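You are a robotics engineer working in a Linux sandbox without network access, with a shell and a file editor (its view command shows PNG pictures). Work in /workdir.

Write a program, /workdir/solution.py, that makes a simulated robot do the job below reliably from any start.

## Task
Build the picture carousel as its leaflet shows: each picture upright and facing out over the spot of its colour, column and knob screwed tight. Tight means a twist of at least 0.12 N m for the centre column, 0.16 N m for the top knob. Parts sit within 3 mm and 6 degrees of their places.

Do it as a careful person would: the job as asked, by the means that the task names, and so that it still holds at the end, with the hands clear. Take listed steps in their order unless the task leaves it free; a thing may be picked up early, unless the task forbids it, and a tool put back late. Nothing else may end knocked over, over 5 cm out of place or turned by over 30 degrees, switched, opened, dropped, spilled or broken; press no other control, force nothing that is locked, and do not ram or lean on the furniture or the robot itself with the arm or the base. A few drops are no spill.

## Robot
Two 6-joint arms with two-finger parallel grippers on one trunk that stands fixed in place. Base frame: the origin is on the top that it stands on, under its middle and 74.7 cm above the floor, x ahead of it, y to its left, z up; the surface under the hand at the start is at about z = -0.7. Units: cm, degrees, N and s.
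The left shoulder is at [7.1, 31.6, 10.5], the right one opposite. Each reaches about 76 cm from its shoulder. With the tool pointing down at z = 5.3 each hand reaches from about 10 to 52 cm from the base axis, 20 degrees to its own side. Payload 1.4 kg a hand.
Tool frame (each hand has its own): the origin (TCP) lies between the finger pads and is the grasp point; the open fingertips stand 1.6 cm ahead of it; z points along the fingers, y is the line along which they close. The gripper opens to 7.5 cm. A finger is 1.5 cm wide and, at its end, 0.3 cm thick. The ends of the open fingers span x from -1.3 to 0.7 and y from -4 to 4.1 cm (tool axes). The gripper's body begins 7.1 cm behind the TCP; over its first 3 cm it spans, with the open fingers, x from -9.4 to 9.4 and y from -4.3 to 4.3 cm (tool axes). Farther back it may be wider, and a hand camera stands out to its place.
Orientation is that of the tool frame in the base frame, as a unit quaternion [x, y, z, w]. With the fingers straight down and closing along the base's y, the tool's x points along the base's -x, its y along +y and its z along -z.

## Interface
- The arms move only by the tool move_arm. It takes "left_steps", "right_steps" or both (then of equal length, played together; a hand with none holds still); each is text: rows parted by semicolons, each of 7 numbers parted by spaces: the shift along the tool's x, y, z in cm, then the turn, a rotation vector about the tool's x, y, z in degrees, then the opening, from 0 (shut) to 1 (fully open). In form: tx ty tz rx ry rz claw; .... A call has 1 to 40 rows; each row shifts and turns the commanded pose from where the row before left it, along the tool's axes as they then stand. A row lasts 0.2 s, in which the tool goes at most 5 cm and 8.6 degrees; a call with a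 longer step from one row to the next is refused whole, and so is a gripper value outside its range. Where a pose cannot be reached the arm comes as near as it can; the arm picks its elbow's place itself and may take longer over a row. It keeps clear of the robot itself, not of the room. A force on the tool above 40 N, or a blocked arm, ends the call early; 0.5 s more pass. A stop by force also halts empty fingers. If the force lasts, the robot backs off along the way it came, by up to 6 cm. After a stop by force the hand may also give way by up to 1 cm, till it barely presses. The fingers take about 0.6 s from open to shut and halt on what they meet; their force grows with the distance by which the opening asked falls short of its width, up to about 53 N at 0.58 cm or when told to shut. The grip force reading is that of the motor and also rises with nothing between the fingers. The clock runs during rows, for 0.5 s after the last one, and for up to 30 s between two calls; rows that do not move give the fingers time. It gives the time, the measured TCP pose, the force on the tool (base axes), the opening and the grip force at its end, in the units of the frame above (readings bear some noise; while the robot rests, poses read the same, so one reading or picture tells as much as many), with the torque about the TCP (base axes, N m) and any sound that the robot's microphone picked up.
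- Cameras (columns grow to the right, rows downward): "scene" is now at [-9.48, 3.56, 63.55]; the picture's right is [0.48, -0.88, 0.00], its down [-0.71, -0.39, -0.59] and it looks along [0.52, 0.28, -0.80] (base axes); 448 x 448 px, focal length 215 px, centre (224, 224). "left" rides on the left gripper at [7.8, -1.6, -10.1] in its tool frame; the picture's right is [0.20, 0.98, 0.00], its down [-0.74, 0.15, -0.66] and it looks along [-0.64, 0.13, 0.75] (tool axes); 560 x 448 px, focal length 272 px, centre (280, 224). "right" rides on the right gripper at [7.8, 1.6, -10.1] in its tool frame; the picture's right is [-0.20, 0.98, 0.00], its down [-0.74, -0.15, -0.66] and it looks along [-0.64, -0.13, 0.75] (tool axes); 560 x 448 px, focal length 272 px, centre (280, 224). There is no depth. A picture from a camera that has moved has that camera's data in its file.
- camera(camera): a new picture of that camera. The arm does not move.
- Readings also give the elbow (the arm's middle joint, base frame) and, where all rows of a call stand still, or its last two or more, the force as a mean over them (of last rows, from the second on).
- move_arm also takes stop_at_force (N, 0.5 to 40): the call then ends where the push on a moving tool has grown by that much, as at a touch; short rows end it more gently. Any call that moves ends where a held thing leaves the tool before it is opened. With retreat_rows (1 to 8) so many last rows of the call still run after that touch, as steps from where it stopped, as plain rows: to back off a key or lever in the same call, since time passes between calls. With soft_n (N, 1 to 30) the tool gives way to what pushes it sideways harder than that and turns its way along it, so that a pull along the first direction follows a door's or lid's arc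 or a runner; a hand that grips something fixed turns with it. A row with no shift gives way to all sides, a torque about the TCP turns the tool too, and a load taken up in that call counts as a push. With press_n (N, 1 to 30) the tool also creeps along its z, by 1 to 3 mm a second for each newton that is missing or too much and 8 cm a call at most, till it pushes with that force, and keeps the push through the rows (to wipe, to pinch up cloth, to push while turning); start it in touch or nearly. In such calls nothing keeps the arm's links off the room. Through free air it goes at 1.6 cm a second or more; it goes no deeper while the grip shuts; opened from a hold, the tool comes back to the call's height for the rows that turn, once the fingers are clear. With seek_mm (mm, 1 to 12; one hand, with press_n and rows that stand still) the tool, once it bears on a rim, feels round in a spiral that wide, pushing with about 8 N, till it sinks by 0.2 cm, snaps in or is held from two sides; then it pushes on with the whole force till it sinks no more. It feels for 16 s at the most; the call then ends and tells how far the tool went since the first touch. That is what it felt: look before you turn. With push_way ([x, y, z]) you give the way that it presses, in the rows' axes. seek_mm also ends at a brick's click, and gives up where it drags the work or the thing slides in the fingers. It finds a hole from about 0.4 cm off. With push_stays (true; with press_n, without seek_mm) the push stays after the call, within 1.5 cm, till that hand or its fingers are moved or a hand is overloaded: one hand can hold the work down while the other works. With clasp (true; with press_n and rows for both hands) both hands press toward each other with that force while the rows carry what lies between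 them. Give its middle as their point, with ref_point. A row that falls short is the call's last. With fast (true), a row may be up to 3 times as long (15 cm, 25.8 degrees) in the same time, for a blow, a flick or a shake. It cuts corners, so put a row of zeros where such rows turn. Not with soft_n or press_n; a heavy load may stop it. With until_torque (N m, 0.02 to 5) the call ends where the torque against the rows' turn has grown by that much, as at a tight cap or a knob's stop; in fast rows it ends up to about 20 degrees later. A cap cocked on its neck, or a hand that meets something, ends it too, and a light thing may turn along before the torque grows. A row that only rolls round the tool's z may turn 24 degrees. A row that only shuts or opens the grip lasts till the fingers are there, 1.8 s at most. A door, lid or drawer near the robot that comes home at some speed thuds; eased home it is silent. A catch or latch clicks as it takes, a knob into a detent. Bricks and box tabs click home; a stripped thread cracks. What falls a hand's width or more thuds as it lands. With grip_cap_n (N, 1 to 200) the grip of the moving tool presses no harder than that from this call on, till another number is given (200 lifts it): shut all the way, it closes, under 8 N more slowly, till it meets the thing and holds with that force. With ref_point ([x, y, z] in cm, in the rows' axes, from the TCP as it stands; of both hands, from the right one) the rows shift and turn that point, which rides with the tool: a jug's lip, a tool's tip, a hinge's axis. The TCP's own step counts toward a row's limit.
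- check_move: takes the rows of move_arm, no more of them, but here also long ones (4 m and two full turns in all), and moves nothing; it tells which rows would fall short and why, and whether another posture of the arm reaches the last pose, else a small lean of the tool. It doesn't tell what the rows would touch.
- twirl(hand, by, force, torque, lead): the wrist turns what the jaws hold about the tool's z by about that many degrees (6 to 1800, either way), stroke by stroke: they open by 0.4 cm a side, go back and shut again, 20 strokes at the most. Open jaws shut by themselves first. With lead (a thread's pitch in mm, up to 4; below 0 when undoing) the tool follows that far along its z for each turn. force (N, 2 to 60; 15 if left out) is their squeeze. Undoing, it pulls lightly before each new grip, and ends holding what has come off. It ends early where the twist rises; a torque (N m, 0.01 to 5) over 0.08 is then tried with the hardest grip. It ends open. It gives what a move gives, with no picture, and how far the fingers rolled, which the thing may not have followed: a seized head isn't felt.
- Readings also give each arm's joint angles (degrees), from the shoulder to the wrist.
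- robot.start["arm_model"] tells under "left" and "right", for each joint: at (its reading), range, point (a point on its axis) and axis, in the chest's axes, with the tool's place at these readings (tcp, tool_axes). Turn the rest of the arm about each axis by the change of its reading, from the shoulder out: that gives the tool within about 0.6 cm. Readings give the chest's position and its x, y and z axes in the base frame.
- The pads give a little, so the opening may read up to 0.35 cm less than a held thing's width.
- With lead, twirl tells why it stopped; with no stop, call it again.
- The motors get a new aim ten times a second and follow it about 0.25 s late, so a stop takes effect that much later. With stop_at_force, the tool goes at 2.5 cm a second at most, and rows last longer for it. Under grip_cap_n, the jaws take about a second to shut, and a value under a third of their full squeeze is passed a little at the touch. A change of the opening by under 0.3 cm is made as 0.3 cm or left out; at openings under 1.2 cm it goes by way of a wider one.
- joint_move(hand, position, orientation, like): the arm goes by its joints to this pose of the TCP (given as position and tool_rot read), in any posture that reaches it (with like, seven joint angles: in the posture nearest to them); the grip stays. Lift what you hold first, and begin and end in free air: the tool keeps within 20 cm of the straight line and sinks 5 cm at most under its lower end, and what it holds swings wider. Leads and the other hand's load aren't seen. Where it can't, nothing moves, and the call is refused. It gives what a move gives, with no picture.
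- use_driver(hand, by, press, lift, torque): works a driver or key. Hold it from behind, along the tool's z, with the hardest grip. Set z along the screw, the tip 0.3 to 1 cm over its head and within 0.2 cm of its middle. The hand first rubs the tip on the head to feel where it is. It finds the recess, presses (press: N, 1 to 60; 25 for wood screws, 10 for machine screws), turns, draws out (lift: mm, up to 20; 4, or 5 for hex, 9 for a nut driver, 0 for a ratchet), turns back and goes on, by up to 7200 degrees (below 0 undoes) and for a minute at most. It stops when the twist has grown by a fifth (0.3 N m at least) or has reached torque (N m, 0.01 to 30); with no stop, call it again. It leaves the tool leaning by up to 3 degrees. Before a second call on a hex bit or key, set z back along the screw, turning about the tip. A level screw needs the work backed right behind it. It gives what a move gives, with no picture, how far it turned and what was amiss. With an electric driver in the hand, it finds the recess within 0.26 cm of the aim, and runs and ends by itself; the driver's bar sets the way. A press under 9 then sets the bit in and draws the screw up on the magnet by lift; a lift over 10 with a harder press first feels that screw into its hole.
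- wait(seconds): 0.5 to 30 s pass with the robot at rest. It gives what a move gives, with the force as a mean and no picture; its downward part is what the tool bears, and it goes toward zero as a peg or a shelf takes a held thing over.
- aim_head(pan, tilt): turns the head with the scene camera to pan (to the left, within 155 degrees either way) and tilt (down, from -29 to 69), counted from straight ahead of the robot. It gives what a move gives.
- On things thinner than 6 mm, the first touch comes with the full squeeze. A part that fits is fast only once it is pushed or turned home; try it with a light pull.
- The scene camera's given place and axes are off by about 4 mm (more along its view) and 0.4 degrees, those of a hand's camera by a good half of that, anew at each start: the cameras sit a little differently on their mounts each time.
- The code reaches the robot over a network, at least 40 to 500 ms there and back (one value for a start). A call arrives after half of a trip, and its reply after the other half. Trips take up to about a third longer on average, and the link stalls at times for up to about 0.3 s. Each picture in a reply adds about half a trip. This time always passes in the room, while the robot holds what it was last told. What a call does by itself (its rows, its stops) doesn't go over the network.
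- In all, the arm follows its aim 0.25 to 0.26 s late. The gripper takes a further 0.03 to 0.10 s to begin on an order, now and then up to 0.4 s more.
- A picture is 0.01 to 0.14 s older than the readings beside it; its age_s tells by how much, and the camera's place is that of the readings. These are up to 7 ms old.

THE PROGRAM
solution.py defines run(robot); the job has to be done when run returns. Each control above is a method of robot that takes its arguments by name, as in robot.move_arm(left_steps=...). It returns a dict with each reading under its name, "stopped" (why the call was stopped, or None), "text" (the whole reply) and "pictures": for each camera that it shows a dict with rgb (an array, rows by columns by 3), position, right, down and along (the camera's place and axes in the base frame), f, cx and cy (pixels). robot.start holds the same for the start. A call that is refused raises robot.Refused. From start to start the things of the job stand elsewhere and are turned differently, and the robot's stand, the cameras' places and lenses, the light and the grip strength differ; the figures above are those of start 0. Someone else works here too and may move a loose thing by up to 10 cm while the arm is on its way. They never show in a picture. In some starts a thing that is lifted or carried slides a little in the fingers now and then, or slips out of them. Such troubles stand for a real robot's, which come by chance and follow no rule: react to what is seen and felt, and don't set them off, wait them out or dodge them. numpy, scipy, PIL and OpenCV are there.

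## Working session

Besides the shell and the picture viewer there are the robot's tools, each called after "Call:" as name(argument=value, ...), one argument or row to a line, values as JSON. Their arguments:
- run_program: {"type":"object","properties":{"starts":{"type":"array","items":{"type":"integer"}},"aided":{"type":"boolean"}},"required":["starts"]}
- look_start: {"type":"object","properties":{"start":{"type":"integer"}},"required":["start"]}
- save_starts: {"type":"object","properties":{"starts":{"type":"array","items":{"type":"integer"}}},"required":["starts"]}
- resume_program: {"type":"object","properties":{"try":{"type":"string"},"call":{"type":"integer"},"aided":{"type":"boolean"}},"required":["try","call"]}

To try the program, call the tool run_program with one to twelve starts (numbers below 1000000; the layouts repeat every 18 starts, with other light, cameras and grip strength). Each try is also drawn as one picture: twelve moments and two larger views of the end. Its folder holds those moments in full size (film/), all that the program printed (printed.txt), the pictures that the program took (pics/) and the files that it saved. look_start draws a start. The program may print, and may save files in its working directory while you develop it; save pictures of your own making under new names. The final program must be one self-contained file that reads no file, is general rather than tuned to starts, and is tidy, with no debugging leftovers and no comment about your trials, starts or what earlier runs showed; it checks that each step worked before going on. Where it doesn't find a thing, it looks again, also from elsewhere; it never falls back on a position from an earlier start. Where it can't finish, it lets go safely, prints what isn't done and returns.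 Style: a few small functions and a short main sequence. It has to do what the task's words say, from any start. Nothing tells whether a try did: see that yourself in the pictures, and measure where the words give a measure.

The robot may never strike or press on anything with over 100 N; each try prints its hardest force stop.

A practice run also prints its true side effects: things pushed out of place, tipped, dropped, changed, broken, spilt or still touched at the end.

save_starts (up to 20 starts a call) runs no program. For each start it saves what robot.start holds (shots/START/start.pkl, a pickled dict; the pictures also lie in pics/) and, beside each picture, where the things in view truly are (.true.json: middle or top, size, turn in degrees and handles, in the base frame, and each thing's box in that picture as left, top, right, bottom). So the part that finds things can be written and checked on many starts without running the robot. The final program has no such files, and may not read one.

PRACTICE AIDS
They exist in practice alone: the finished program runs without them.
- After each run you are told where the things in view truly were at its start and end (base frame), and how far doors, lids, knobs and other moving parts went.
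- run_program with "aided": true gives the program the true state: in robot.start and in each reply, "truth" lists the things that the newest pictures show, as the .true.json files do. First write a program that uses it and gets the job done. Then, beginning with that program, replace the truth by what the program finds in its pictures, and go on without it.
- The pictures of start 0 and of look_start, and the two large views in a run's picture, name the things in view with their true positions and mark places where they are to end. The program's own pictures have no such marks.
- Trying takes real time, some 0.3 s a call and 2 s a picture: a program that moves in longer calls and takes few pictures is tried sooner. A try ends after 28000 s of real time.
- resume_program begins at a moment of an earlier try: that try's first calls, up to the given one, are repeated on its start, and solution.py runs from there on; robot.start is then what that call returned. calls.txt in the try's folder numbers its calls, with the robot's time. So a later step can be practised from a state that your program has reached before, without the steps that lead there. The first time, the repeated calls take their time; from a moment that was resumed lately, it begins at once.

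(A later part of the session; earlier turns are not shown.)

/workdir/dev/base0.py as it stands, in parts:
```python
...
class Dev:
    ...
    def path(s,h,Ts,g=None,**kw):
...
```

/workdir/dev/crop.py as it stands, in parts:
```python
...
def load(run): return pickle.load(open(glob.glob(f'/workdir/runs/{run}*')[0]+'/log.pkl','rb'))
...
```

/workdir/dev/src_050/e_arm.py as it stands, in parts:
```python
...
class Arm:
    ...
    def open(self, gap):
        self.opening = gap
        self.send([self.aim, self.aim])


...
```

View /workdir/runs/050_start500/film.png

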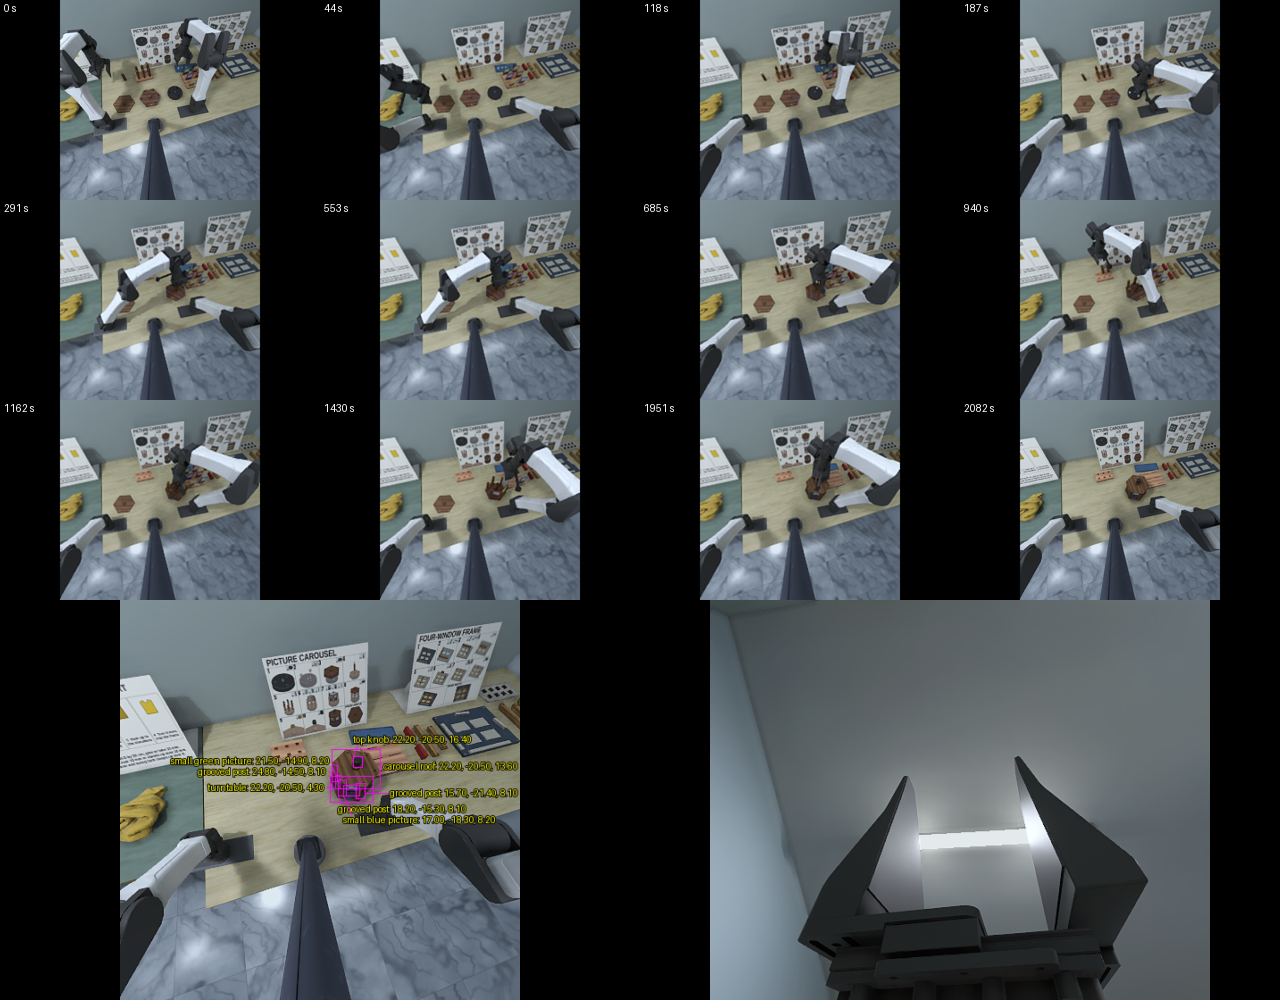

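```bash
cd /workdir; head -c 1500 runs/050_start501/calls.txt; echo; tail -n 12 runs/050_start501/calls.txt | cut -c1-260; ls runs/050_start501/pics | wc -l; ls runs/050_start501/pics | head -5;  ls runs/050_start501/pics | tail -5; cat runs/050_start501/pics/$(ls runs/050_start501/pics | grep json | tail -1)
```

```text
1 2.1 s move_arm
2 3.6 s joint_move
3 5.5 s move_arm
4 7.1 s joint_move
5 7.3 s camera
6 11.1 s camera
7 19.2 s camera
8 20.9 s joint_move
9 22.7 s move_arm
10 22.9 s camera
11 25.9 s move_arm
12 26.2 s camera
13 31.3 s move_arm
14 31.5 s camera
15 35.8 s move_arm
16 36.0 s camera
17 38.5 s move_arm
18 38.7 s camera
19 41.5 s move_arm
20 41.8 s camera
21 47.2 s move_arm
22 47.4 s camera
23 50.1 s move_arm
24 51.6 s joint_move
25 53.1 s joint_move
26 55.3 s move_arm
27 55.5 s camera
28 58.7 s move_arm
29 58.9 s camera
30 63.4 s move_arm
31 63.7 s camera
32 67.5 s move_arm
33 67.8 s camera
34 70.7 s move_arm
35 70.9 s camera
36 74.4 s move_arm
37 74.7 s camera
38 91.7 s move_arm
39 92.0 s camera
40 94.6 s move_arm
41 96.1 s joint_move
42 97.6 s joint_move
43 99.8 s move_arm
44 100.1 s camera
45 103.5 s move_arm
46 103.8 s camera
47 106.0 s move_arm
48 108.2 s move_arm
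49 110.3 s move_arm
50 112.5 s move_arm
51 112.8 s camera
52 116.0 s move_arm
53 116.2 s camera
54 117.8 s move_arm
55 119.8 s move_arm
56 120.0 s camera
57 121.6 s move_arm
58 123.2 s move_arm
59 123.5 s camera
60 126.5 s move_arm
61 127.5 s joint_move
62 127.7 s camera
63 128.2 s camera
64 131.1 s move_arm
65 131.3 s camera
66 133.8 s move_arm
67 134.9 s move_arm
68 136.3 s move_arm
69 138.1 s move_arm
70 138.3 s camera
71 141.3 s move_arm
72 142.2 s joint_move
73 143.7 s joint_move
74 145.2 s joint_move
75 147.6 s move_arm
76 147.9 s camera
77 150.7 s move_arm
78 152.9 s move_arm
79 155.1 s move_arm
80 155.3 s 
954 1664.9 s move_arm
955 1668.3 s move_arm
956 1669.7 s move_arm
957 1670.0 s camera
958 1672.2 s move_arm
959 1673.5 s move_arm
960 1675.7 s move_arm
961 1677.1 s move_arm
962 1679.4 s move_arm
963 1680.4 s joint_move
964 1683.3 s move_arm
965 1684.8 s joint_move
508
000_left.json
000_left.png
000_right.json
000_right.png
000_scene.json
928_left.png
933_left.json
933_left.png
938_left.json
938_left.png
{"position": [18.33, 23.03, 26.02], "right": [0.9806, -0.1756, -0.0867], "down": [-0.0244, -0.549, 0.8355], "along": [-0.1944, -0.8172, -0.5426], "f": 272.0, "cx": 280.0, "cy": 224.0, "age_s": 0.031}
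```

```bash
cd /workdir; cat > dev/key.py <<'E'
import sys,glob,json,numpy as np,cv2
def groups(run,foot):
    out=[];cur=None
    for j in sorted(glob.glob(f'runs/{run}/pics/*.json'),key=lambda s:int(s.split('/')[-1].split('_')[0])):
        if 'scene' in j: continue
        c=json.load(open(j));p=np.array(c['position']);R=np.array([c['right'],c['down'],c['along']])
        # tcp in camera frame
        t=p+np.array([0,-0.65,12.8])@R
        near=np.hypot(*(t[:2]-foot))<8.0
        if near: cur=j
        elif cur: out.append(cur);cur=None
    if cur: out.append(cur)
    return out
if __name__=='__main__':
    feet=eval(sys.argv[2]); sel=eval(sys.argv[3]); rows=[]
    for s,f in feet.items():
        g=groups(f'{sys.argv[1]}_start{s}',np.array(f)); print(s,len(g),[x.split('/')[-1][:-5] for x in g])
        ims=[]
        for i in sel:
            im=cv2.resize(cv2.imread(g[i].replace('.json','.png')),None,fx=.62,fy=.62,interpolation=cv2.INTER_AREA)
            cv2.putText(im,f"{s} {g[i].split('/')[-1][:-5]}",(4,14),0,.45,(0,255,255),1);ims.append(im)
        rows.append(np.hstack(ims))
    cv2.imwrite('v/m.png',np.vstack(rows))
E
python3 dev/key.py 050 "{501:(16,11.7),502:(26,-6.4),503:(33.2,-4.3),504:(24.4,12.1),505:(35.1,10.1)}" "[6,-4,-3,-2,-1]"
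```

```text
501 27 ['017_left', '024_left', '038_right', '046_right', '055_left', '087_left', '119_right', '146_right', '186_left', '275_left', '310_left', '340_left', '370_left', '403_left', '433_left', '460_left', '470_left', '493_left', '540_left', '600_left', '652_left', '697_left', '776_left', '809_left', '837_left', '870_left', '1019_left']
502 24 ['037_right', '044_right', '049_right', '076_right', '110_right', '136_right', '169_right', '297_right', '342_left', '390_left', '420_left', '451_left', '482_left', '519_right', '536_right', '597_right', '641_right', '690_right', '736_right', '794_right', '827_right', '859_left', '891_right', '1007_right']
503 23 ['038_right', '050_right', '080_right', '113_right', '142_right', '176_right', '306_right', '349_left', '390_left', '422_left', '451_left', '491_left', '527_right', '544_right', '603_right', '681_right', '727_right', '778_right', '821_right', '855_right', '910_left', '948_right', '1068_right']
504 26 ['016_left', '024_left', '037_right', '044_right', '053_left', '092_left', '120_left', '148_left', '182_left', '271_left', '303_left', '332_left', '360_left', '387_left', '416_left', '454_left', '477_left', '528_left', '573_left', '622_left', '670_left', '723_left', '767_left', '795_left', '825_left', '918_left']
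505 25 ['017_left', '037_right', '044_right', '053_left', '082_left', '119_right', '155_right', '187_left', '293_left', '323_left', '353_left', '382_left', '412_left', '444_left', '478_left', '501_left', '549_left', '602_left', '649_left', '707_left', '762_left', '802_left', '834_left', '879_right', '1025_left']
```

View /workdir/v/m.png

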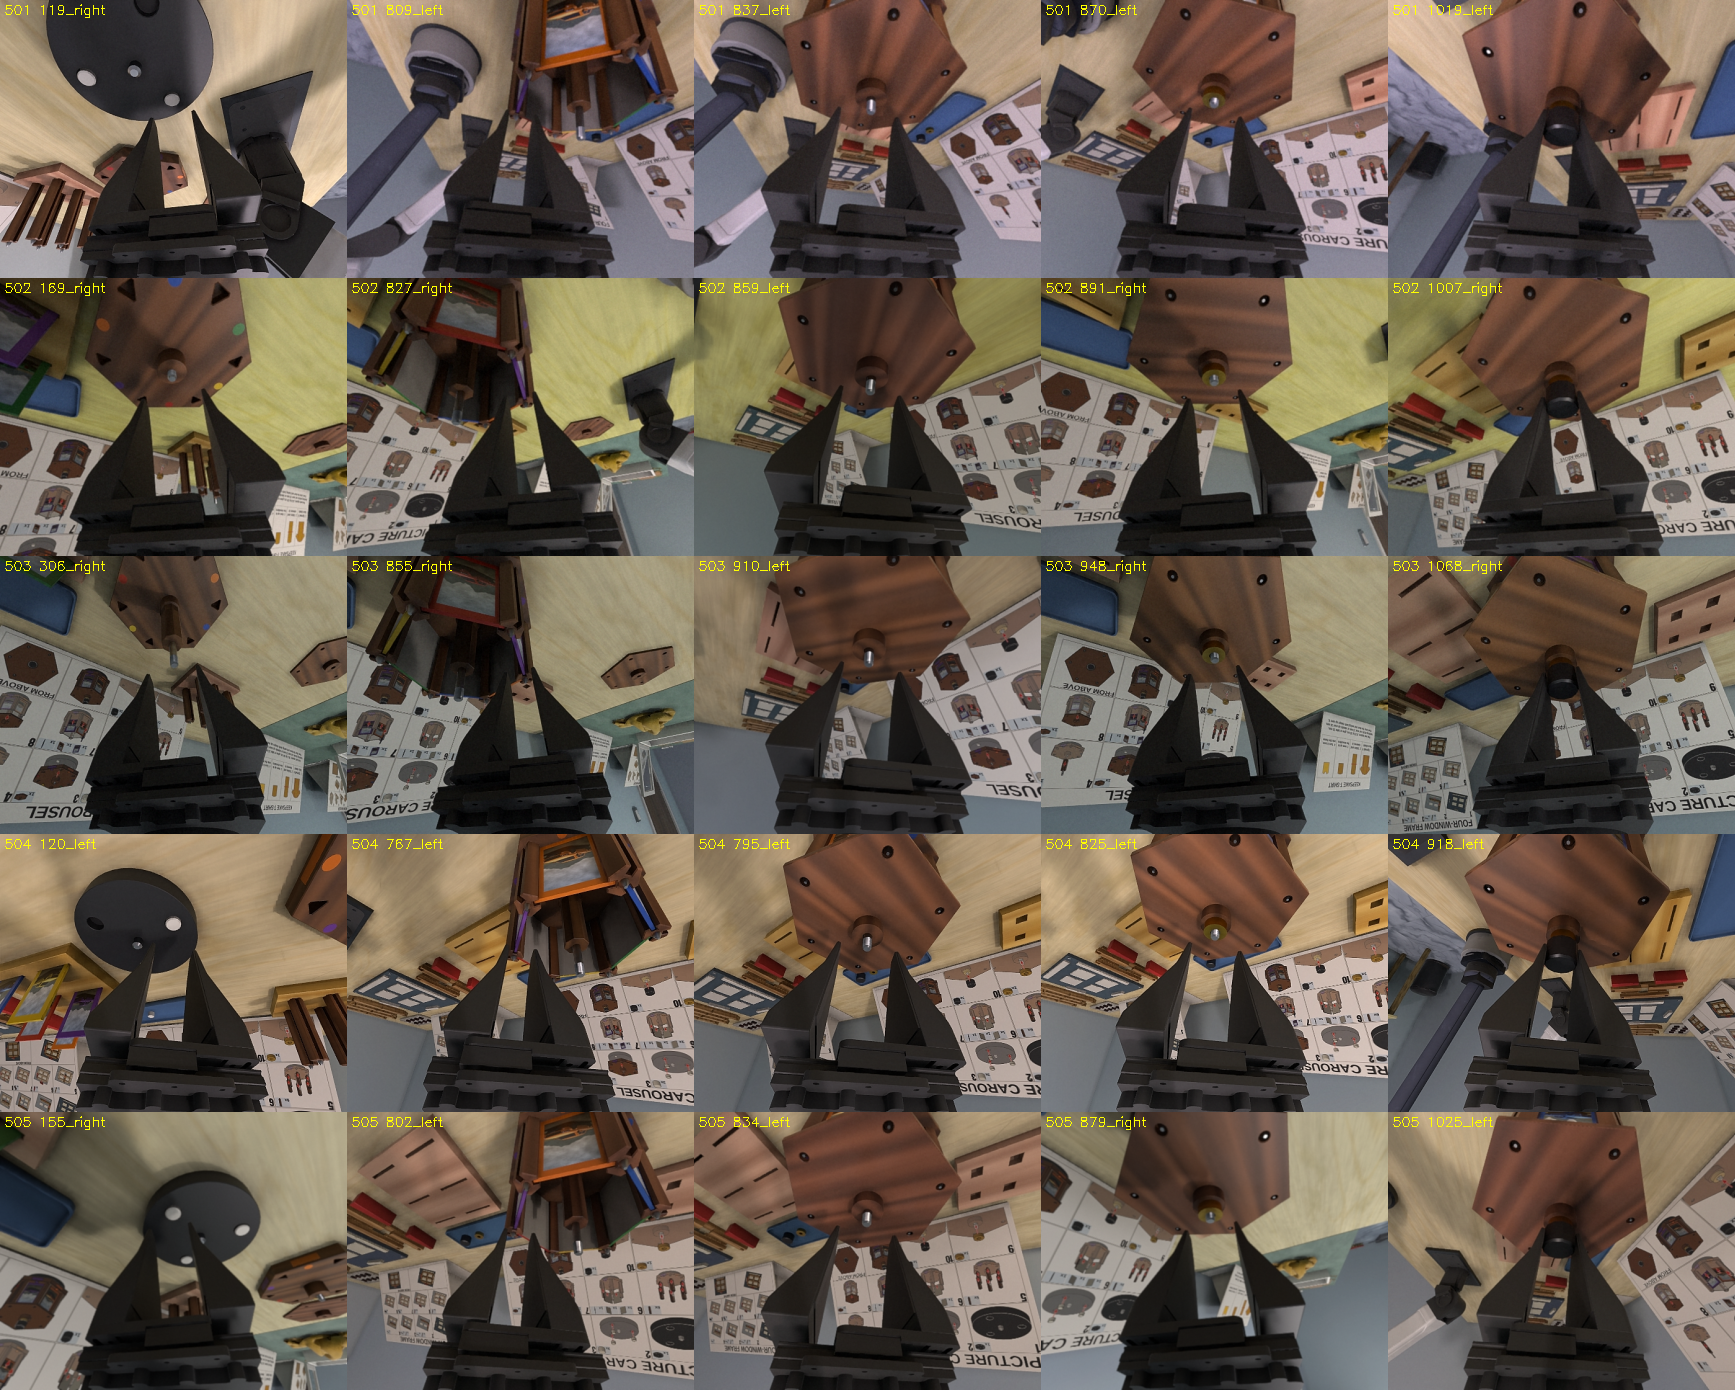

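```bash
cd /workdir; cat > dev/key2.py <<'E'
import sys,json,numpy as np,cv2
sys.path.insert(0,'dev')
from key import groups
feet=eval(sys.argv[2]);cells=[]
def z(j):
    c=json.load(open(j));return (np.array(c['position'])+np.array([0,-0.65,12.8])@np.array([c['right'],c['down'],c['along']]))[2]
num=lambda j:int(j.split('/')[-1].split('_')[0])
for s,f in feet.items():
    g=groups(f'{sys.argv[1]}_start{s}',np.array(f))
    n=np.array([num(j) for j in g]); col=1+np.argmax(np.diff(n)>70)
    ims=[]
    for i in (col-2,-4,-2):
        im=cv2.imread(g[i].replace('.json','.png'))[:300,70:530][::-1,::-1]
        im=(255*(im/255.)**0.7).astype(np.uint8)
        im=cv2.resize(im,None,fx=.66,fy=.66,interpolation=cv2.INTER_AREA)
        cv2.putText(im,f"{s} {g[i].split('/')[-1][:-5]}",(4,14),0,.45,(0,255,255),1);ims.append(im)
    cells.append(np.hstack(ims))
if len(cells)%2: cells.append(0*cells[0])
cv2.imwrite('v/m.png',np.vstack([np.hstack(cells[i:i+2]) for i in range(0,len(cells),2)]))
E
python3 dev/key2.py 050 "{500:(22.2,-20.5),501:(16,11.7),502:(26,-6.4),503:(33.2,-4.3),504:(24.4,12.1),505:(35.1,10.1),506:(23.8,17.2),507:(18.8,9),508:(27.7,29.6),509:(25.9,0),510:(38.7,10)}"
```

```text
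(no output)
```

View /workdir/v/m.png

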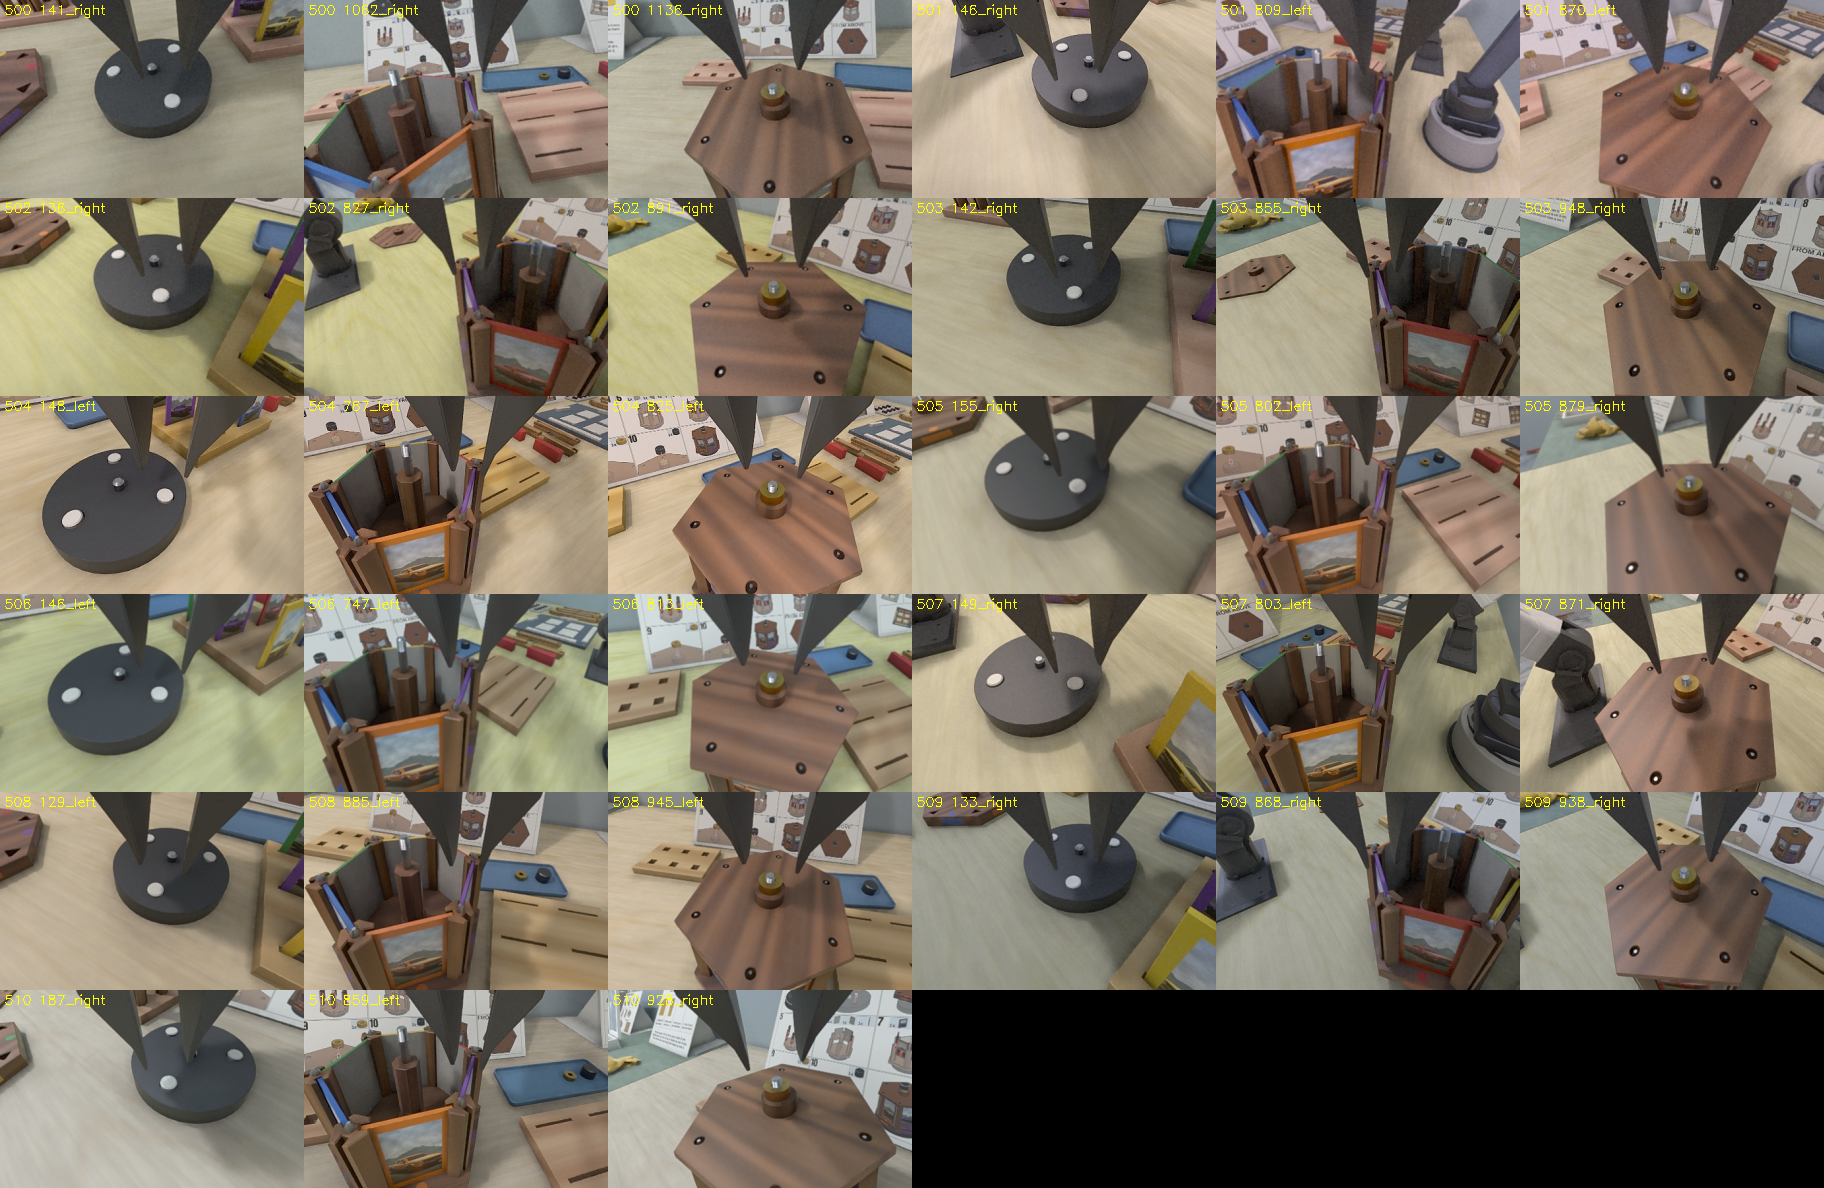

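Call:
run_program(
  starts=[512,513,514,515,516,517,529,531,547,549,550,553],
)

```text
start 512: the program ran to its end; ended at 1674 s after 997 calls; force stops 1, the hardest at 45 N; side effects: none; picture: runs/051_start512/film.png
truly, at the start (base frame, cm): carousel foot middle [23.1, 11.8, 0.8], turned 70.0 degrees; nylon glide middle [37.7, -11.0, 0.3], turned 82.0 degrees; turntable middle [26.2, 34.6, 1.6], turned -80.0 degrees; grooved post middle [40.8, 34.9, 5.1], turned -65.0 degrees; grooved post middle [40.4, 30.2, 5.1], turned -65.0 degrees; grooved post middle [39.1, 25.4, 5.2], turned -65.0 degrees; grooved post middle [45.6, 34.5, 5.1], turned -65.0 degrees; grooved post middle [45.2, 29.7, 5.1], turned -65.0 degrees; grooved post middle [44.7, 25.0, 5.1], turned -65.0 degrees; small red picture middle [23.6, -13.0, 4.1], turned -95.0 degrees; small yellow picture middle [18.1, -3.7, 4.1], turned -95.0 degrees; small green picture middle [30.5, -4.7, 4.1], turned -95.0 degrees; small blue picture middle [17.4, -12.5, 4.1], turned -95.0 degrees; small orange picture middle [29.7, -13.5, 4.1], turned -95.0 degrees; small purple picture middle [24.3, -4.2, 4.1], turned -95.0 degrees; carousel roof middle [25.8, 59.2, 0.3], turned -65.0 degrees
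truly, at the end (base frame, cm): carousel foot middle [23.0, 11.8, 0.8], turned 70.0 degrees; turntable middle [22.8, 19.6, 3.3], turned -87.0 degrees; grooved post middle [28.2, 24.1, 6.4], turned 32.0 degrees; grooved post middle [16.7, 23.5, 6.1], turned 33.0 degrees; grooved post middle [22.3, 27.1, 5.5], turned 93.0 degrees; grooved post middle [23.0, 14.1, 8.3], turned 33.0 degrees; grooved post middle [28.5, 17.6, 7.7], turned -26.0 degrees; grooved post middle [17.2, 17.0, 7.4], turned 93.0 degrees; small red picture middle [25.8, 15.9, 8.1], turned 33.0 degrees; small yellow picture middle [28.3, 20.9, 7.2], turned 94.0 degrees; small green picture middle [25.2, 25.6, 6.0], turned 153.0 degrees; small orange picture middle [17.0, 20.3, 6.9], turned -87.0 degrees; small purple picture middle [20.1, 15.6, 8.0], turned -27.0 degrees; carousel roof middle [22.4, 21.7, 12.7], turned -146.0 degrees; centre column middle [22.6, 21.0, 9.7], turned -87.0 degrees; top knob middle [36.5, -19.0, 0.8], turned -98.0 degrees
The column is tight: the twist rose by 0.26 N m.
Trying again, since the right arm was stopped.
Trying again, since the collar is not where it was.
Trying again, since the collar is not where it was.
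Trying again, since the left arm was stopped.
Giving up, since the collar is not where it was. Not done: collar, knob.

start 513: the program ran to its end; ended at 1634 s after 993 calls; force stops 0; side effects: none; picture: runs/051_start513/film.png
truly, at the start (base frame, cm): carousel foot middle [42.9, 20.9, 0.5], turned 44.0 degrees; nylon glide middle [37.5, -2.1, 0.0], turned 44.0 degrees; turntable middle [30.2, 35.9, 1.3], turned 148.0 degrees; grooved post middle [65.6, 33.9, 4.8], turned -99.0 degrees; grooved post middle [62.5, 30.2, 4.8], turned -99.0 degrees; grooved post middle [59.5, 26.5, 4.8], turned -99.0 degrees; grooved post middle [69.3, 30.8, 4.8], turned -99.0 degrees; grooved post middle [66.2, 27.1, 4.8], turned -99.0 degrees; grooved post middle [63.2, 23.4, 4.8], turned -99.0 degrees; small red picture middle [24.2, 4.2, 3.8], turned -129.0 degrees; small yellow picture middle [25.0, 14.9, 3.8], turned -129.0 degrees; small green picture middle [34.6, 7.0, 3.8], turned -129.0 degrees; small blue picture middle [19.5, 8.1, 3.8], turned -129.0 degrees; small orange picture middle [29.0, 0.2, 3.8], turned -129.0 degrees; small purple picture middle [29.8, 11.0, 3.8], turned -129.0 degrees; carousel roof middle [59.5, 65.0, 0.0], turned 50.0 degrees
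truly, at the end (base frame, cm): turntable middle [43.0, 20.9, 3.6], turned -99.0 degrees; grooved post middle [44.1, 27.4, 7.3], turned 80.0 degrees; grooved post middle [37.9, 25.1, 7.3], turned 141.0 degrees; grooved post middle [36.8, 18.6, 7.3], turned 81.0 degrees; grooved post middle [49.2, 23.2, 7.3], turned 20.0 degrees; grooved post middle [41.8, 14.4, 7.3], turned 140.0 degrees; small blue picture middle [41.0, 26.2, 7.4], turned -159.0 degrees; small orange picture middle [37.4, 21.9, 7.4], turned -100.0 degrees; small purple picture middle [39.3, 16.6, 7.4], turned -39.0 degrees; carousel roof middle [43.0, 20.9, 12.8], turned -39.0 degrees; brass collar middle [43.0, 20.9, 14.2], turned 66.0 degrees; top knob middle [42.9, 20.9, 15.6], turned -29.0 degrees
The column is tight: the twist rose by 0.22 N m.
The knob is tight: the twist rose by 0.32 N m.
The carousel is built.

start 514: the program ran to its end; ended at 1438 s after 976 calls; force stops 0; side effects: none; picture: runs/051_start514/film.png
truly, at the start (base frame, cm): carousel foot middle [19.8, -3.1, 1.5], turned -66.0 degrees; nylon glide middle [45.4, -14.7, 0.9], turned 86.0 degrees; nylon glide middle [45.1, -18.3, 0.9], turned 86.0 degrees; nylon glide middle [44.9, -21.9, 0.9], turned 86.0 degrees; turntable middle [29.0, 19.2, 2.2], turned 13.0 degrees; grooved post middle [44.7, 22.1, 5.8], turned -60.0 degrees; grooved post middle [44.6, 17.3, 5.8], turned -60.0 degrees; grooved post middle [44.6, 12.5, 5.8], turned -60.0 degrees; grooved post middle [49.5, 22.0, 5.8], turned -60.0 degrees; grooved post middle [49.4, 17.2, 5.8], turned -60.0 degrees; grooved post middle [49.4, 12.4, 5.8], turned -60.0 degrees; small red picture middle [31.2, -27.0, 4.7], turned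 -90.0 degrees; small yellow picture middle [25.1, -18.2, 4.7], turned -90.0 degrees; small green picture middle [37.5, -18.3, 4.7], turned -90.0 degrees; small blue picture middle [25.0, -27.0, 4.7], turned -90.0 degrees; small orange picture middle [37.4, -27.1, 4.7], turned -90.0 degrees
truly, at the end (base frame, cm): turntable middle [19.8, -3.0, 4.5], turned 109.0 degrees; grooved post middle [13.3, -1.8, 8.2], turned 169.0 degrees; grooved post middle [15.5, -8.0, 8.2], turned 109.0 degrees; grooved post middle [17.6, 3.2, 8.2], turned 109.0 degrees; grooved post middle [24.1, 2.0, 8.2], turned 49.0 degrees; grooved post middle [26.3, -4.2, 8.2], turned 110.0 degrees; small red picture middle [15.5, 0.8, 8.4], turned -131.0 degrees; small yellow picture middle [14.5, -4.8, 8.4], turned -71.0 degrees; carousel roof middle [19.9, -3.0, 13.8], turned -71.0 degrees; brass collar middle [19.9, -3.1, 15.1], turned 40.0 degrees; centre column middle [19.8, -3.0, 11.1], turned -28.0 degrees; top knob middle [19.8, -3.0, 16.6], turned -54.0 degrees
The column is tight: the twist rose by 0.20 N m.
The knob is tight: the twist rose by 0.30 N m.
The carousel is built.

start 515: the program ran to its end; ended at 1550 s after 886 calls; force stops 0; side effects: none; picture: runs/051_start515/film.png
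truly, at the start (base frame, cm): carousel foot middle [33.2, 38.9, 1.0], turned 100.0 degrees; turntable middle [12.8, 53.4, 1.8], turned 122.0 degrees; grooved post middle [41.9, 63.0, 5.3], turned -58.0 degrees; grooved post middle [42.1, 58.2, 5.3], turned -58.0 degrees; grooved post middle [42.2, 53.4, 5.3], turned -58.0 degrees; grooved post middle [46.7, 63.2, 5.3], turned -58.0 degrees; grooved post middle [46.9, 58.4, 5.3], turned -58.0 degrees; grooved post middle [47.0, 53.6, 5.3], turned -58.0 degrees; small red picture middle [30.6, 13.4, 4.2], turned -88.0 degrees; small yellow picture middle [24.1, 21.9, 4.2], turned -88.0 degrees; small green picture middle [36.5, 22.4, 4.2], turned -88.0 degrees; small blue picture middle [24.4, 13.1, 4.2], turned -88.0 degrees; small orange picture middle [36.8, 13.6, 4.2], turned -88.0 degrees; small purple picture middle [30.3, 22.2, 4.2], turned -88.0 degrees; carousel roof middle [16.9, 77.5, 0.4], turned -93.0 degrees; centre column middle [46.8, 70.1, 4.7], turned -120.0 degrees
truly, at the end (base frame, cm): turntable middle [33.2, 39.0, 4.0], turned -104.0 degrees; grooved post middle [26.8, 37.1, 7.8], turned -163.0 degrees; grooved post middle [31.6, 32.6, 7.8], turned -104.0 degrees; grooved post middle [28.4, 43.5, 7.8], turned -103.0 degrees; grooved post middle [34.7, 45.4, 7.8], turned -163.0 degrees; small blue picture middle [31.6, 44.4, 7.9], turned -164.0 degrees; small orange picture middle [27.7, 40.3, 7.9], turned -104.0 degrees; small purple picture middle [29.2, 34.9, 7.9], turned -44.0 degrees; carousel roof middle [33.2, 38.9, 13.3], turned 136.0 degrees; brass collar middle [33.2, 38.9, 14.6], turned 68.0 degrees; top knob middle [33.2, 39.0, 16.1], turned -38.0 degrees
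The column is tight: the twist rose by 0.21 N m.
The knob is tight: the twist rose by 0.26 N m.
The carousel is built.

start 516: the program ran to its end; ended at 1577 s after 1042 calls; force stops 0; side effects: none; picture: runs/051_start516/film.png
truly, at the start (base frame, cm): carousel foot middle [22.2, 39.3, 1.3], turned 130.0 degrees; turntable middle [11.0, 60.6, 2.1], turned 73.0 degrees; grooved post middle [37.9, 64.3, 5.6], turned -57.0 degrees; grooved post middle [38.2, 59.5, 5.6], turned -57.0 degrees; grooved post middle [38.5, 54.7, 5.6], turned -57.0 degrees; grooved post middle [42.7, 64.6, 5.6], turned -57.0 degrees; grooved post middle [43.0, 59.8, 5.6], turned -57.0 degrees; grooved post middle [43.3, 55.0, 5.6], turned -57.0 degrees; small red picture middle [27.8, 14.4, 4.5], turned -87.0 degrees; small yellow picture middle [21.0, 22.8, 4.5], turned -87.0 degrees; small green picture middle [33.4, 23.6, 4.5], turned -87.0 degrees; small blue picture middle [21.6, 14.0, 4.5], turned -87.0 degrees; small orange picture middle [33.9, 14.8, 4.5], turned -87.0 degrees; small purple picture middle [27.2, 23.2, 4.5], turned -87.0 degrees; carousel roof middle [28.4, 84.5, 0.7], turned -170.0 degrees; centre column middle [34.1, 72.0, 5.0], turned -52.0 degrees
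truly, at the end (base frame, cm): turntable middle [22.1, 39.3, 4.3], turned -52.0 degrees; grooved post middle [15.6, 38.4, 8.1], turned -52.0 degrees; grooved post middle [18.1, 44.5, 8.1], turned 8.0 degrees; grooved post middle [24.7, 45.4, 8.1], turned -52.0 degrees; grooved post middle [19.7, 33.2, 8.1], turned 128.0 degrees; grooved post middle [26.2, 34.1, 8.1], turned -52.0 degrees; small blue picture middle [16.9, 41.5, 8.2], turned -112.0 degrees; small orange picture middle [17.7, 35.8, 8.2], turned -52.0 degrees; small purple picture middle [23.0, 33.6, 8.2], turned 8.0 degrees; carousel roof middle [22.1, 39.3, 13.6], turned 128.0 degrees; brass collar middle [22.1, 39.3, 14.9], turned 111.0 degrees; top knob middle [22.1, 39.3, 16.4], turned 10.0 degrees
Trying again, since the glide has slipped.
Trying again, since the glide has slipped.
Trying again, since the glide has slipped.
The column is tight: the twist rose by 0.20 N m.
The knob is tight: the twist rose by 0.27 N m.
The carousel is built.

start 517: the program ran to its end; ended at 1662 s after 958 calls; force stops 0; side effects: none; picture: runs/051_start517/film.png
truly, at the start (base frame, cm): carousel foot middle [28.6, 7.5, 1.4], turned 36.0 degrees; nylon glide middle [46.9, -8.6, 0.9], turned 84.0 degrees; nylon glide middle [46.5, -12.2, 0.9], turned 84.0 degrees; nylon glide middle [46.1, -15.7, 0.9], turned 84.0 degrees; turntable middle [29.5, 27.1, 2.2], turned -96.0 degrees; grooved post middle [47.2, 31.1, 5.7], turned -64.0 degrees; grooved post middle [46.9, 26.4, 5.7], turned -64.0 degrees; grooved post middle [46.6, 21.6, 5.7], turned -64.0 degrees; grooved post middle [52.0, 30.8, 5.7], turned -64.0 degrees; grooved post middle [51.7, 26.0, 5.7], turned -64.0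 degrees; grooved post middle [51.4, 21.2, 5.7], turned -64.0 degrees; small red picture middle [30.8, -17.1, 4.6], turned -94.0 degrees; small yellow picture middle [25.3, -7.9, 4.6], turned -94.0 degrees; small green picture middle [37.6, -8.7, 4.6], turned -94.0 degrees; small blue picture middle [24.7, -16.6, 4.6], turned -94.0 degrees; small orange picture middle [37.0, -17.5, 4.6], turned -94.0 degrees
truly, at the end (base frame, cm): turntable middle [28.7, 7.5, 4.4], turned 158.0 degrees; grooved post middle [34.8, 5.0, 8.2], turned -142.0 degrees; grooved post middle [33.9, 11.6, 8.2], turned -82.0 degrees; grooved post middle [27.8, 14.1, 8.2], turned -142.0 degrees; grooved post middle [23.5, 3.5, 8.2], turned -143.0 degrees; grooved post middle [22.6, 10.0, 8.2], turned -82.0 degrees; small red picture middle [23.1, 6.8, 8.3], turned -82.0 degrees; small orange picture middle [30.8, 12.8, 8.3], turned 157.0 degrees; carousel roof middle [28.7, 7.5, 13.7], turned -82.0 degrees; brass collar middle [28.7, 7.5, 15.0], turned 43.0 degrees; top knob middle [28.7, 7.5, 16.5], turned -120.0 degrees
The column is tight: the twist rose by 0.26 N m.
The knob is tight: the twist rose by 0.29 N m.
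The carousel is built.

start 529: the program ran to its end; ended at 1500 s after 981 calls; force stops 0; side effects: none; picture: runs/051_start529/film.png
truly, at the start (base frame, cm): carousel foot middle [23.2, -2.4, 1.0], turned 8.0 degrees; nylon glide middle [41.3, -10.5, 0.4], turned 81.0 degrees; nylon glide middle [40.7, -14.0, 0.4], turned 81.0 degrees; nylon glide middle [40.1, -17.6, 0.4], turned 81.0 degrees; turntable middle [24.8, 19.0, 1.7], turned 146.0 degrees; grooved post middle [44.7, 20.0, 5.3], turned -67.0 degrees; grooved post middle [44.2, 15.2, 5.3], turned -67.0 degrees; grooved post middle [43.6, 10.4, 5.3], turned -67.0 degrees; grooved post middle [49.5, 19.4, 5.3], turned -67.0 degrees; grooved post middle [49.0, 14.6, 5.3], turned -67.0 degrees; grooved post middle [48.4, 9.9, 5.3], turned -67.0 degrees; small red picture middle [26.1, -27.4, 4.2], turned -97.0 degrees; small yellow picture middle [20.9, -17.9, 4.2], turned -97.0 degrees; small green picture middle [33.2, -19.4, 4.2], turned -97.0 degrees; small blue picture middle [19.9, -26.7, 4.2], turned -97.0 degrees; small orange picture middle [32.2, -28.1, 4.2], turned -97.0 degrees
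truly, at the end (base frame, cm): turntable middle [23.2, -2.4, 4.0], turned 154.0 degrees; grooved post middle [22.7, 4.2, 7.7], turned 95.0 degrees; grooved post middle [28.6, 1.3, 7.7], turned 35.0 degrees; grooved post middle [17.3, 0.5, 7.7], turned 34.0 degrees; grooved post middle [29.1, -5.3, 7.7], turned -26.0 degrees; grooved post middle [17.7, -6.1, 7.7], turned 95.0 degrees; small red picture middle [17.5, -2.9, 7.9], turned -86.0 degrees; small orange picture middle [25.7, 2.7, 7.9], turned 154.0 degrees; small purple picture middle [20.0, 2.3, 7.9], turned -146.0 degrees; carousel roof middle [23.2, -2.4, 13.3], turned -86.0 degrees; centre column middle [23.2, -2.4, 10.6], turned -66.0 degrees; top knob middle [23.2, -2.4, 16.0], turned -61.0 degrees
The column is tight: the twist rose by 0.20 N m.
The knob is tight: the twist rose by 0.24 N m.
The carousel is built.

start 531: the program ran to its end; ended at 1575 s after 1017 calls; force stops 0; side effects: none; picture: runs/051_start531/film.png
truly, at the start (base frame, cm): carousel foot middle [42.9, 20.9, 0.5], turned 44.0 degrees; nylon glide middle [37.5, -2.1, 0.0], turned 44.0 degrees; turntable middle [30.2, 35.9, 1.3], turned 148.0 degrees; grooved post middle [65.6, 33.9, 4.8], turned -99.0 degrees; grooved post middle [62.5, 30.2, 4.8], turned -99.0 degrees; grooved post middle [59.5, 26.5, 4.8], turned -99.0 degrees; grooved post middle [69.3, 30.8, 4.8], turned -99.0 degrees; grooved post middle [66.2, 27.1, 4.8], turned -99.0 degrees; grooved post middle [63.2, 23.4, 4.8], turned -99.0 degrees; small red picture middle [24.2, 4.2, 3.7], turned -129.0 degrees; small yellow picture middle [25.0, 14.9, 3.7], turned -129.0 degrees; small green picture middle [34.6, 7.0, 3.7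], turned -129.0 degrees; small blue picture middle [19.5, 8.1, 3.7], turned -129.0 degrees; small orange picture middle [29.0, 0.2, 3.7], turned -129.0 degrees; small purple picture middle [29.8, 11.0, 3.7], turned -129.0 degrees; carousel roof middle [59.5, 65.0, -0.1], turned 50.0 degrees
truly, at the end (base frame, cm): turntable middle [42.9, 20.9, 3.6], turned -101.0 degrees; grooved post middle [41.7, 14.4, 7.3], turned 140.0 degrees; grooved post middle [36.7, 18.7, 7.3], turned 79.0 degrees; grooved post middle [44.1, 27.4, 7.3], turned 80.0 degrees; grooved post middle [37.9, 25.2, 7.3], turned 140.0 degrees; small blue picture middle [41.1, 26.3, 7.4], turned -160.0 degrees; small orange picture middle [37.3, 22.0, 7.4], turned -101.0 degrees; small purple picture middle [39.2, 16.7, 7.4], turned -40.0 degrees; carousel roof middle [43.0, 20.9, 12.8], turned -41.0 degrees; brass collar middle [43.0, 20.9, 14.1], turned 65.0 degrees; top knob middle [42.9, 20.9, 15.6], turned -28.0 degrees
The column is tight: the twist rose by 0.20 N m.
The knob is tight: the twist rose by 0.30 N m.
The carousel is built.

start 547: the program ran to its end; ended at 1448 s after 957 calls; force stops 0; side effects: none; picture: runs/051_start547/film.png
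truly, at the start (base frame, cm): carousel foot middle [23.2, -2.4, 1.1], turned 8.0 degrees; nylon glide middle [41.3, -10.5, 0.5], turned 81.0 degrees; nylon glide middle [40.7, -14.0, 0.5], turned 81.0 degrees; nylon glide middle [40.1, -17.6, 0.5], turned 81.0 degrees; turntable middle [24.8, 19.0, 1.8], turned 146.0 degrees; grooved post middle [44.7, 20.0, 5.4], turned -67.0 degrees; grooved post middle [44.2, 15.2, 5.4], turned -67.0 degrees; grooved post middle [43.6, 10.4, 5.4], turned -67.0 degrees; grooved post middle [49.5, 19.4, 5.4], turned -67.0 degrees; grooved post middle [49.0, 14.6, 5.4], turned -67.0 degrees; grooved post middle [48.4, 9.9, 5.4], turned -67.0 degrees; small red picture middle [26.1, -27.4, 4.3], turned -97.0 degrees; small yellow picture middle [20.9, -17.9, 4.3], turned -97.0 degrees; small green picture middle [33.2, -19.4, 4.3], turned -97.0 degrees; small blue picture middle [19.9, -26.7, 4.3], turned -97.0 degrees; small orange picture middle [32.2, -28.1, 4.3], turned -97.0 degrees
truly, at the end (base frame, cm): turntable middle [23.2, -2.4, 4.1], turned 121.0 degrees; grooved post middle [26.4, 3.4, 7.8], turned -60.0 degrees; grooved post middle [29.8, -2.3, 7.8], turned 1.0 degrees; grooved post middle [19.8, 3.2, 7.8], turned 1.0 degrees; grooved post middle [16.6, -2.5, 7.8], turned 61.0 degrees; grooved post middle [20.0, -8.2, 7.8], turned 1.0 degrees; small red picture middle [18.2, 0.3, 8.0], turned -119.0 degrees; small yellow picture middle [18.3, -5.4, 8.0], turned -59.0 degrees; carousel roof middle [23.2, -2.4, 13.4], turned -59.0 degrees; centre column middle [23.2, -2.4, 10.7], turned -107.0 degrees; top knob middle [23.2, -2.4, 16.2], turned -55.0 degrees
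The column is tight: the twist rose by 0.22 N m.
The knob is tight: the twist rose by 0.28 N m.
The carousel is built.

start 549: the program ran to its end; ended at 1817 s after 1195 calls; force stops 0; side effects: none; picture: runs/051_start549/film.png
truly, at the start (base frame, cm): carousel foot middle [49.2, 28.6, 0.9], turned 44.0 degrees; nylon glide middle [49.1, 10.6, 0.4], turned 44.0 degrees; nylon glide middle [46.5, 8.1, 0.4], turned 44.0 degrees; turntable middle [36.5, 43.7, 1.7], turned 148.0 degrees; grooved post middle [68.9, 37.9, 5.2], turned -99.0 degrees; grooved post middle [65.8, 34.2, 5.2], turned -99.0 degrees; grooved post middle [75.6, 38.6, 5.2], turned -99.0 degrees; grooved post middle [72.6, 34.9, 5.2], turned -99.0 degrees; grooved post middle [69.5, 31.1, 5.2], turned -99.0 degrees; small red picture middle [30.6, 11.9, 4.2], turned -129.0 degrees; small yellow picture middle [31.4, 22.6, 4.2], turned -129.0 degrees; small green picture middle [41.0, 14.8, 4.2], turned -129.0 degrees; small blue picture middle [25.8, 15.8, 4.2], turned -129.0 degrees; small orange picture middle [35.4, 8.0, 4.2], turned -129.0 degrees; small purple picture middle [36.2, 18.7, 4.2], turned -129.0 degrees; carousel roof middle [65.9, 72.7, 0.4], turned 50.0 degrees
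truly, at the end (base frame, cm): turntable middle [49.3, 28.6, 4.0], turned 26.0 degrees; grooved post middle [48.9, 22.1, 7.7], turned -94.0 degrees; grooved post middle [49.7, 35.2, 7.7], turned 86.0 degrees; grooved post middle [43.4, 25.7, 7.7], turned -34.0 degrees; grooved post middle [43.8, 32.3, 7.7], turned 146.0 degrees; small yellow picture middle [46.8, 33.7, 7.8], turned -154.0 degrees; small green picture middle [43.6, 29.1, 7.8], turned -94.0 degrees; small blue picture middle [46.1, 23.9, 7.8], turned -34.0 degrees; carousel roof middle [49.3, 28.6, 13.2], turned -94.0 degrees; brass collar middle [49.3, 28.6, 14.6], turned -42.0 degrees; top knob middle [49.3, 28.6, 16.0], turned -131.0 degrees
Trying again, since the left hand could not be lined up.
The column is tight: the twist rose by 0.28 N m.
The knob is tight: the twist rose by 0.30 N m.
The carousel is built.

start 550: the program ran to its end; ended at 635 s after 427 calls; force stops 0; side effects: none; picture: runs/051_start550/film.png
truly, at the start (base frame, cm): carousel foot middle [19.8, -3.1, 1.4], turned -66.0 degrees; nylon glide middle [45.4, -14.7, 0.9], turned 86.0 degrees; nylon glide middle [45.1, -18.3, 0.9], turned 86.0 degrees; nylon glide middle [44.9, -21.9, 0.9], turned 86.0 degrees; turntable middle [29.0, 19.2, 2.2], turned 13.0 degrees; grooved post middle [44.7, 22.1, 5.7], turned -60.0 degrees; grooved post middle [44.6, 17.3, 5.7], turned -60.0 degrees; grooved post middle [44.6, 12.5, 5.7], turned -60.0 degrees; grooved post middle [49.5, 22.0, 5.7], turned -60.0 degrees; grooved post middle [49.4, 17.2, 5.7], turned -60.0 degrees; grooved post middle [49.4, 12.4, 5.7], turned -60.0 degrees; small red picture middle [31.2, -27.0, 4.6], turned -90.0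 degrees; small yellow picture middle [25.1, -18.2, 4.6], turned -90.0 degrees; small green picture middle [37.5, -18.3, 4.6], turned -90.0 degrees; small blue picture middle [25.0, -27.0, 4.6], turned -90.0 degrees; small orange picture middle [37.4, -27.1, 4.6], turned -90.0 degrees
truly, at the end (base frame, cm): turntable middle [19.8, -3.0, 4.5], turned -20.0 degrees; grooved post middle [44.7, 22.1, 5.7], turned -60.0 degrees; grooved post middle [44.7, 17.3, 5.7], turned -59.0 degrees; grooved post middle [44.6, 12.4, 5.7], turned -56.0 degrees; grooved post middle [49.3, 21.9, 5.7], turned -77.0 degrees; grooved post middle [49.4, 17.2, 5.7], turned -60.0 degrees; grooved post middle [44.8, 15.0, 2.5], turned 73.0 degrees; small red picture middle [31.2, -27.0, 4.6], turned -90.0 degrees; small yellow picture middle [25.1, -18.2, 4.6], turned -90.0 degrees; small green picture middle [37.5, -18.3, 4.6], turned -90.0 degrees; small blue picture middle [25.0, -27.0, 4.6], turned -90.0 degrees; small orange picture middle [37.4, -27.1, 4.6], turned -90.0 degrees; small purple picture middle [31.3, -18.2, 4.6], turned -90.0 degrees; carousel roof middle [31.8, 40.7, 0.8], turned 107.0 degrees; centre column middle [56.2, 35.6, 1.0], turned 154.0 degrees; top knob middle [44.3, -30.0, 1.3], turned -94.0 degrees
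Trying again, since the left arm was stopped.
Trying again, since the column is not where it was.
Trying again, since the column is not where it was.
Trying again, since the column is not where it was.
Giving up, since the right arm was stopped. Not done: column, posts, pictures, roof, collar, knob.

start 553: the program ran to its end; ended at 1783 s after 1022 calls; force stops 0; side effects: none; picture: runs/051_start553/film.png
truly, at the start (base frame, cm): carousel foot middle [28.6, 7.5, 0.8], turned 36.0 degrees; nylon glide middle [46.9, -8.6, 0.3], turned 84.0 degrees; nylon glide middle [46.5, -12.2, 0.3], turned 84.0 degrees; nylon glide middle [46.1, -15.7, 0.3], turned 84.0 degrees; turntable middle [29.5, 27.1, 1.6], turned -96.0 degrees; grooved post middle [47.2, 31.1, 5.1], turned -64.0 degrees; grooved post middle [46.9, 26.4, 5.1], turned -64.0 degrees; grooved post middle [46.6, 21.6, 5.1], turned -64.0 degrees; grooved post middle [52.0, 30.8, 5.1], turned -64.0 degrees; grooved post middle [51.7, 26.0, 5.1], turned -64.0 degrees; grooved post middle [51.4, 21.2, 5.1], turned -64.0 degrees; small red picture middle [30.8, -17.1, 4.0], turned -94.0 degrees; small yellow picture middle [25.3, -7.9, 4.0], turned -94.0 degrees; small green picture middle [37.6, -8.7, 4.0], turned -94.0 degrees; small blue picture middle [24.7, -16.6, 4.0], turned -94.0 degrees; small orange picture middle [37.0, -17.5, 4.0], turned -94.0 degrees
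truly, at the end (base frame, cm): turntable middle [28.7, 7.5, 3.8], turned 149.0 degrees; grooved post middle [34.3, 4.1, 7.6], turned -31.0 degrees; grooved post middle [34.4, 10.7, 7.6], turned -91.0 degrees; grooved post middle [28.8, 14.1, 7.6], turned -30.0 degrees; grooved post middle [23.0, 10.9, 7.6], turned -91.0 degrees; grooved post middle [28.6, 0.9, 7.6], turned -91.0 degrees; grooved post middle [22.9, 4.3, 7.6], turned -31.0 degrees; small red picture middle [23.0, 7.7, 7.7], turned -91.0 degrees; small yellow picture middle [25.8, 2.6, 7.7], turned -31.0 degrees; small orange picture middle [31.6, 12.5, 7.7], turned 149.0 degrees; carousel roof middle [28.6, 7.5, 13.1], turned -91.0 degrees; brass collar middle [28.6, 7.5, 14.4], turned 37.0 degrees; top knob middle [28.7, 7.5, 15.9], turned -131.0 degrees
The column is tight: the twist rose by 0.25 N m.
Trying again, since the left arm was stopped.
Trying again, since the left arm was stopped.
The knob is tight: the twist rose by 0.32 N m.
The carousel is built.
```

```bash
cd /workdir; for s in 512 550 553; do echo == $s; grep -vE "^[0-9]+ [0-9.]+ s (move_arm|camera|joint_move)$" runs/051_start$s/calls.txt | head -20; done
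```

```text
== 512
== 550
== 553
```

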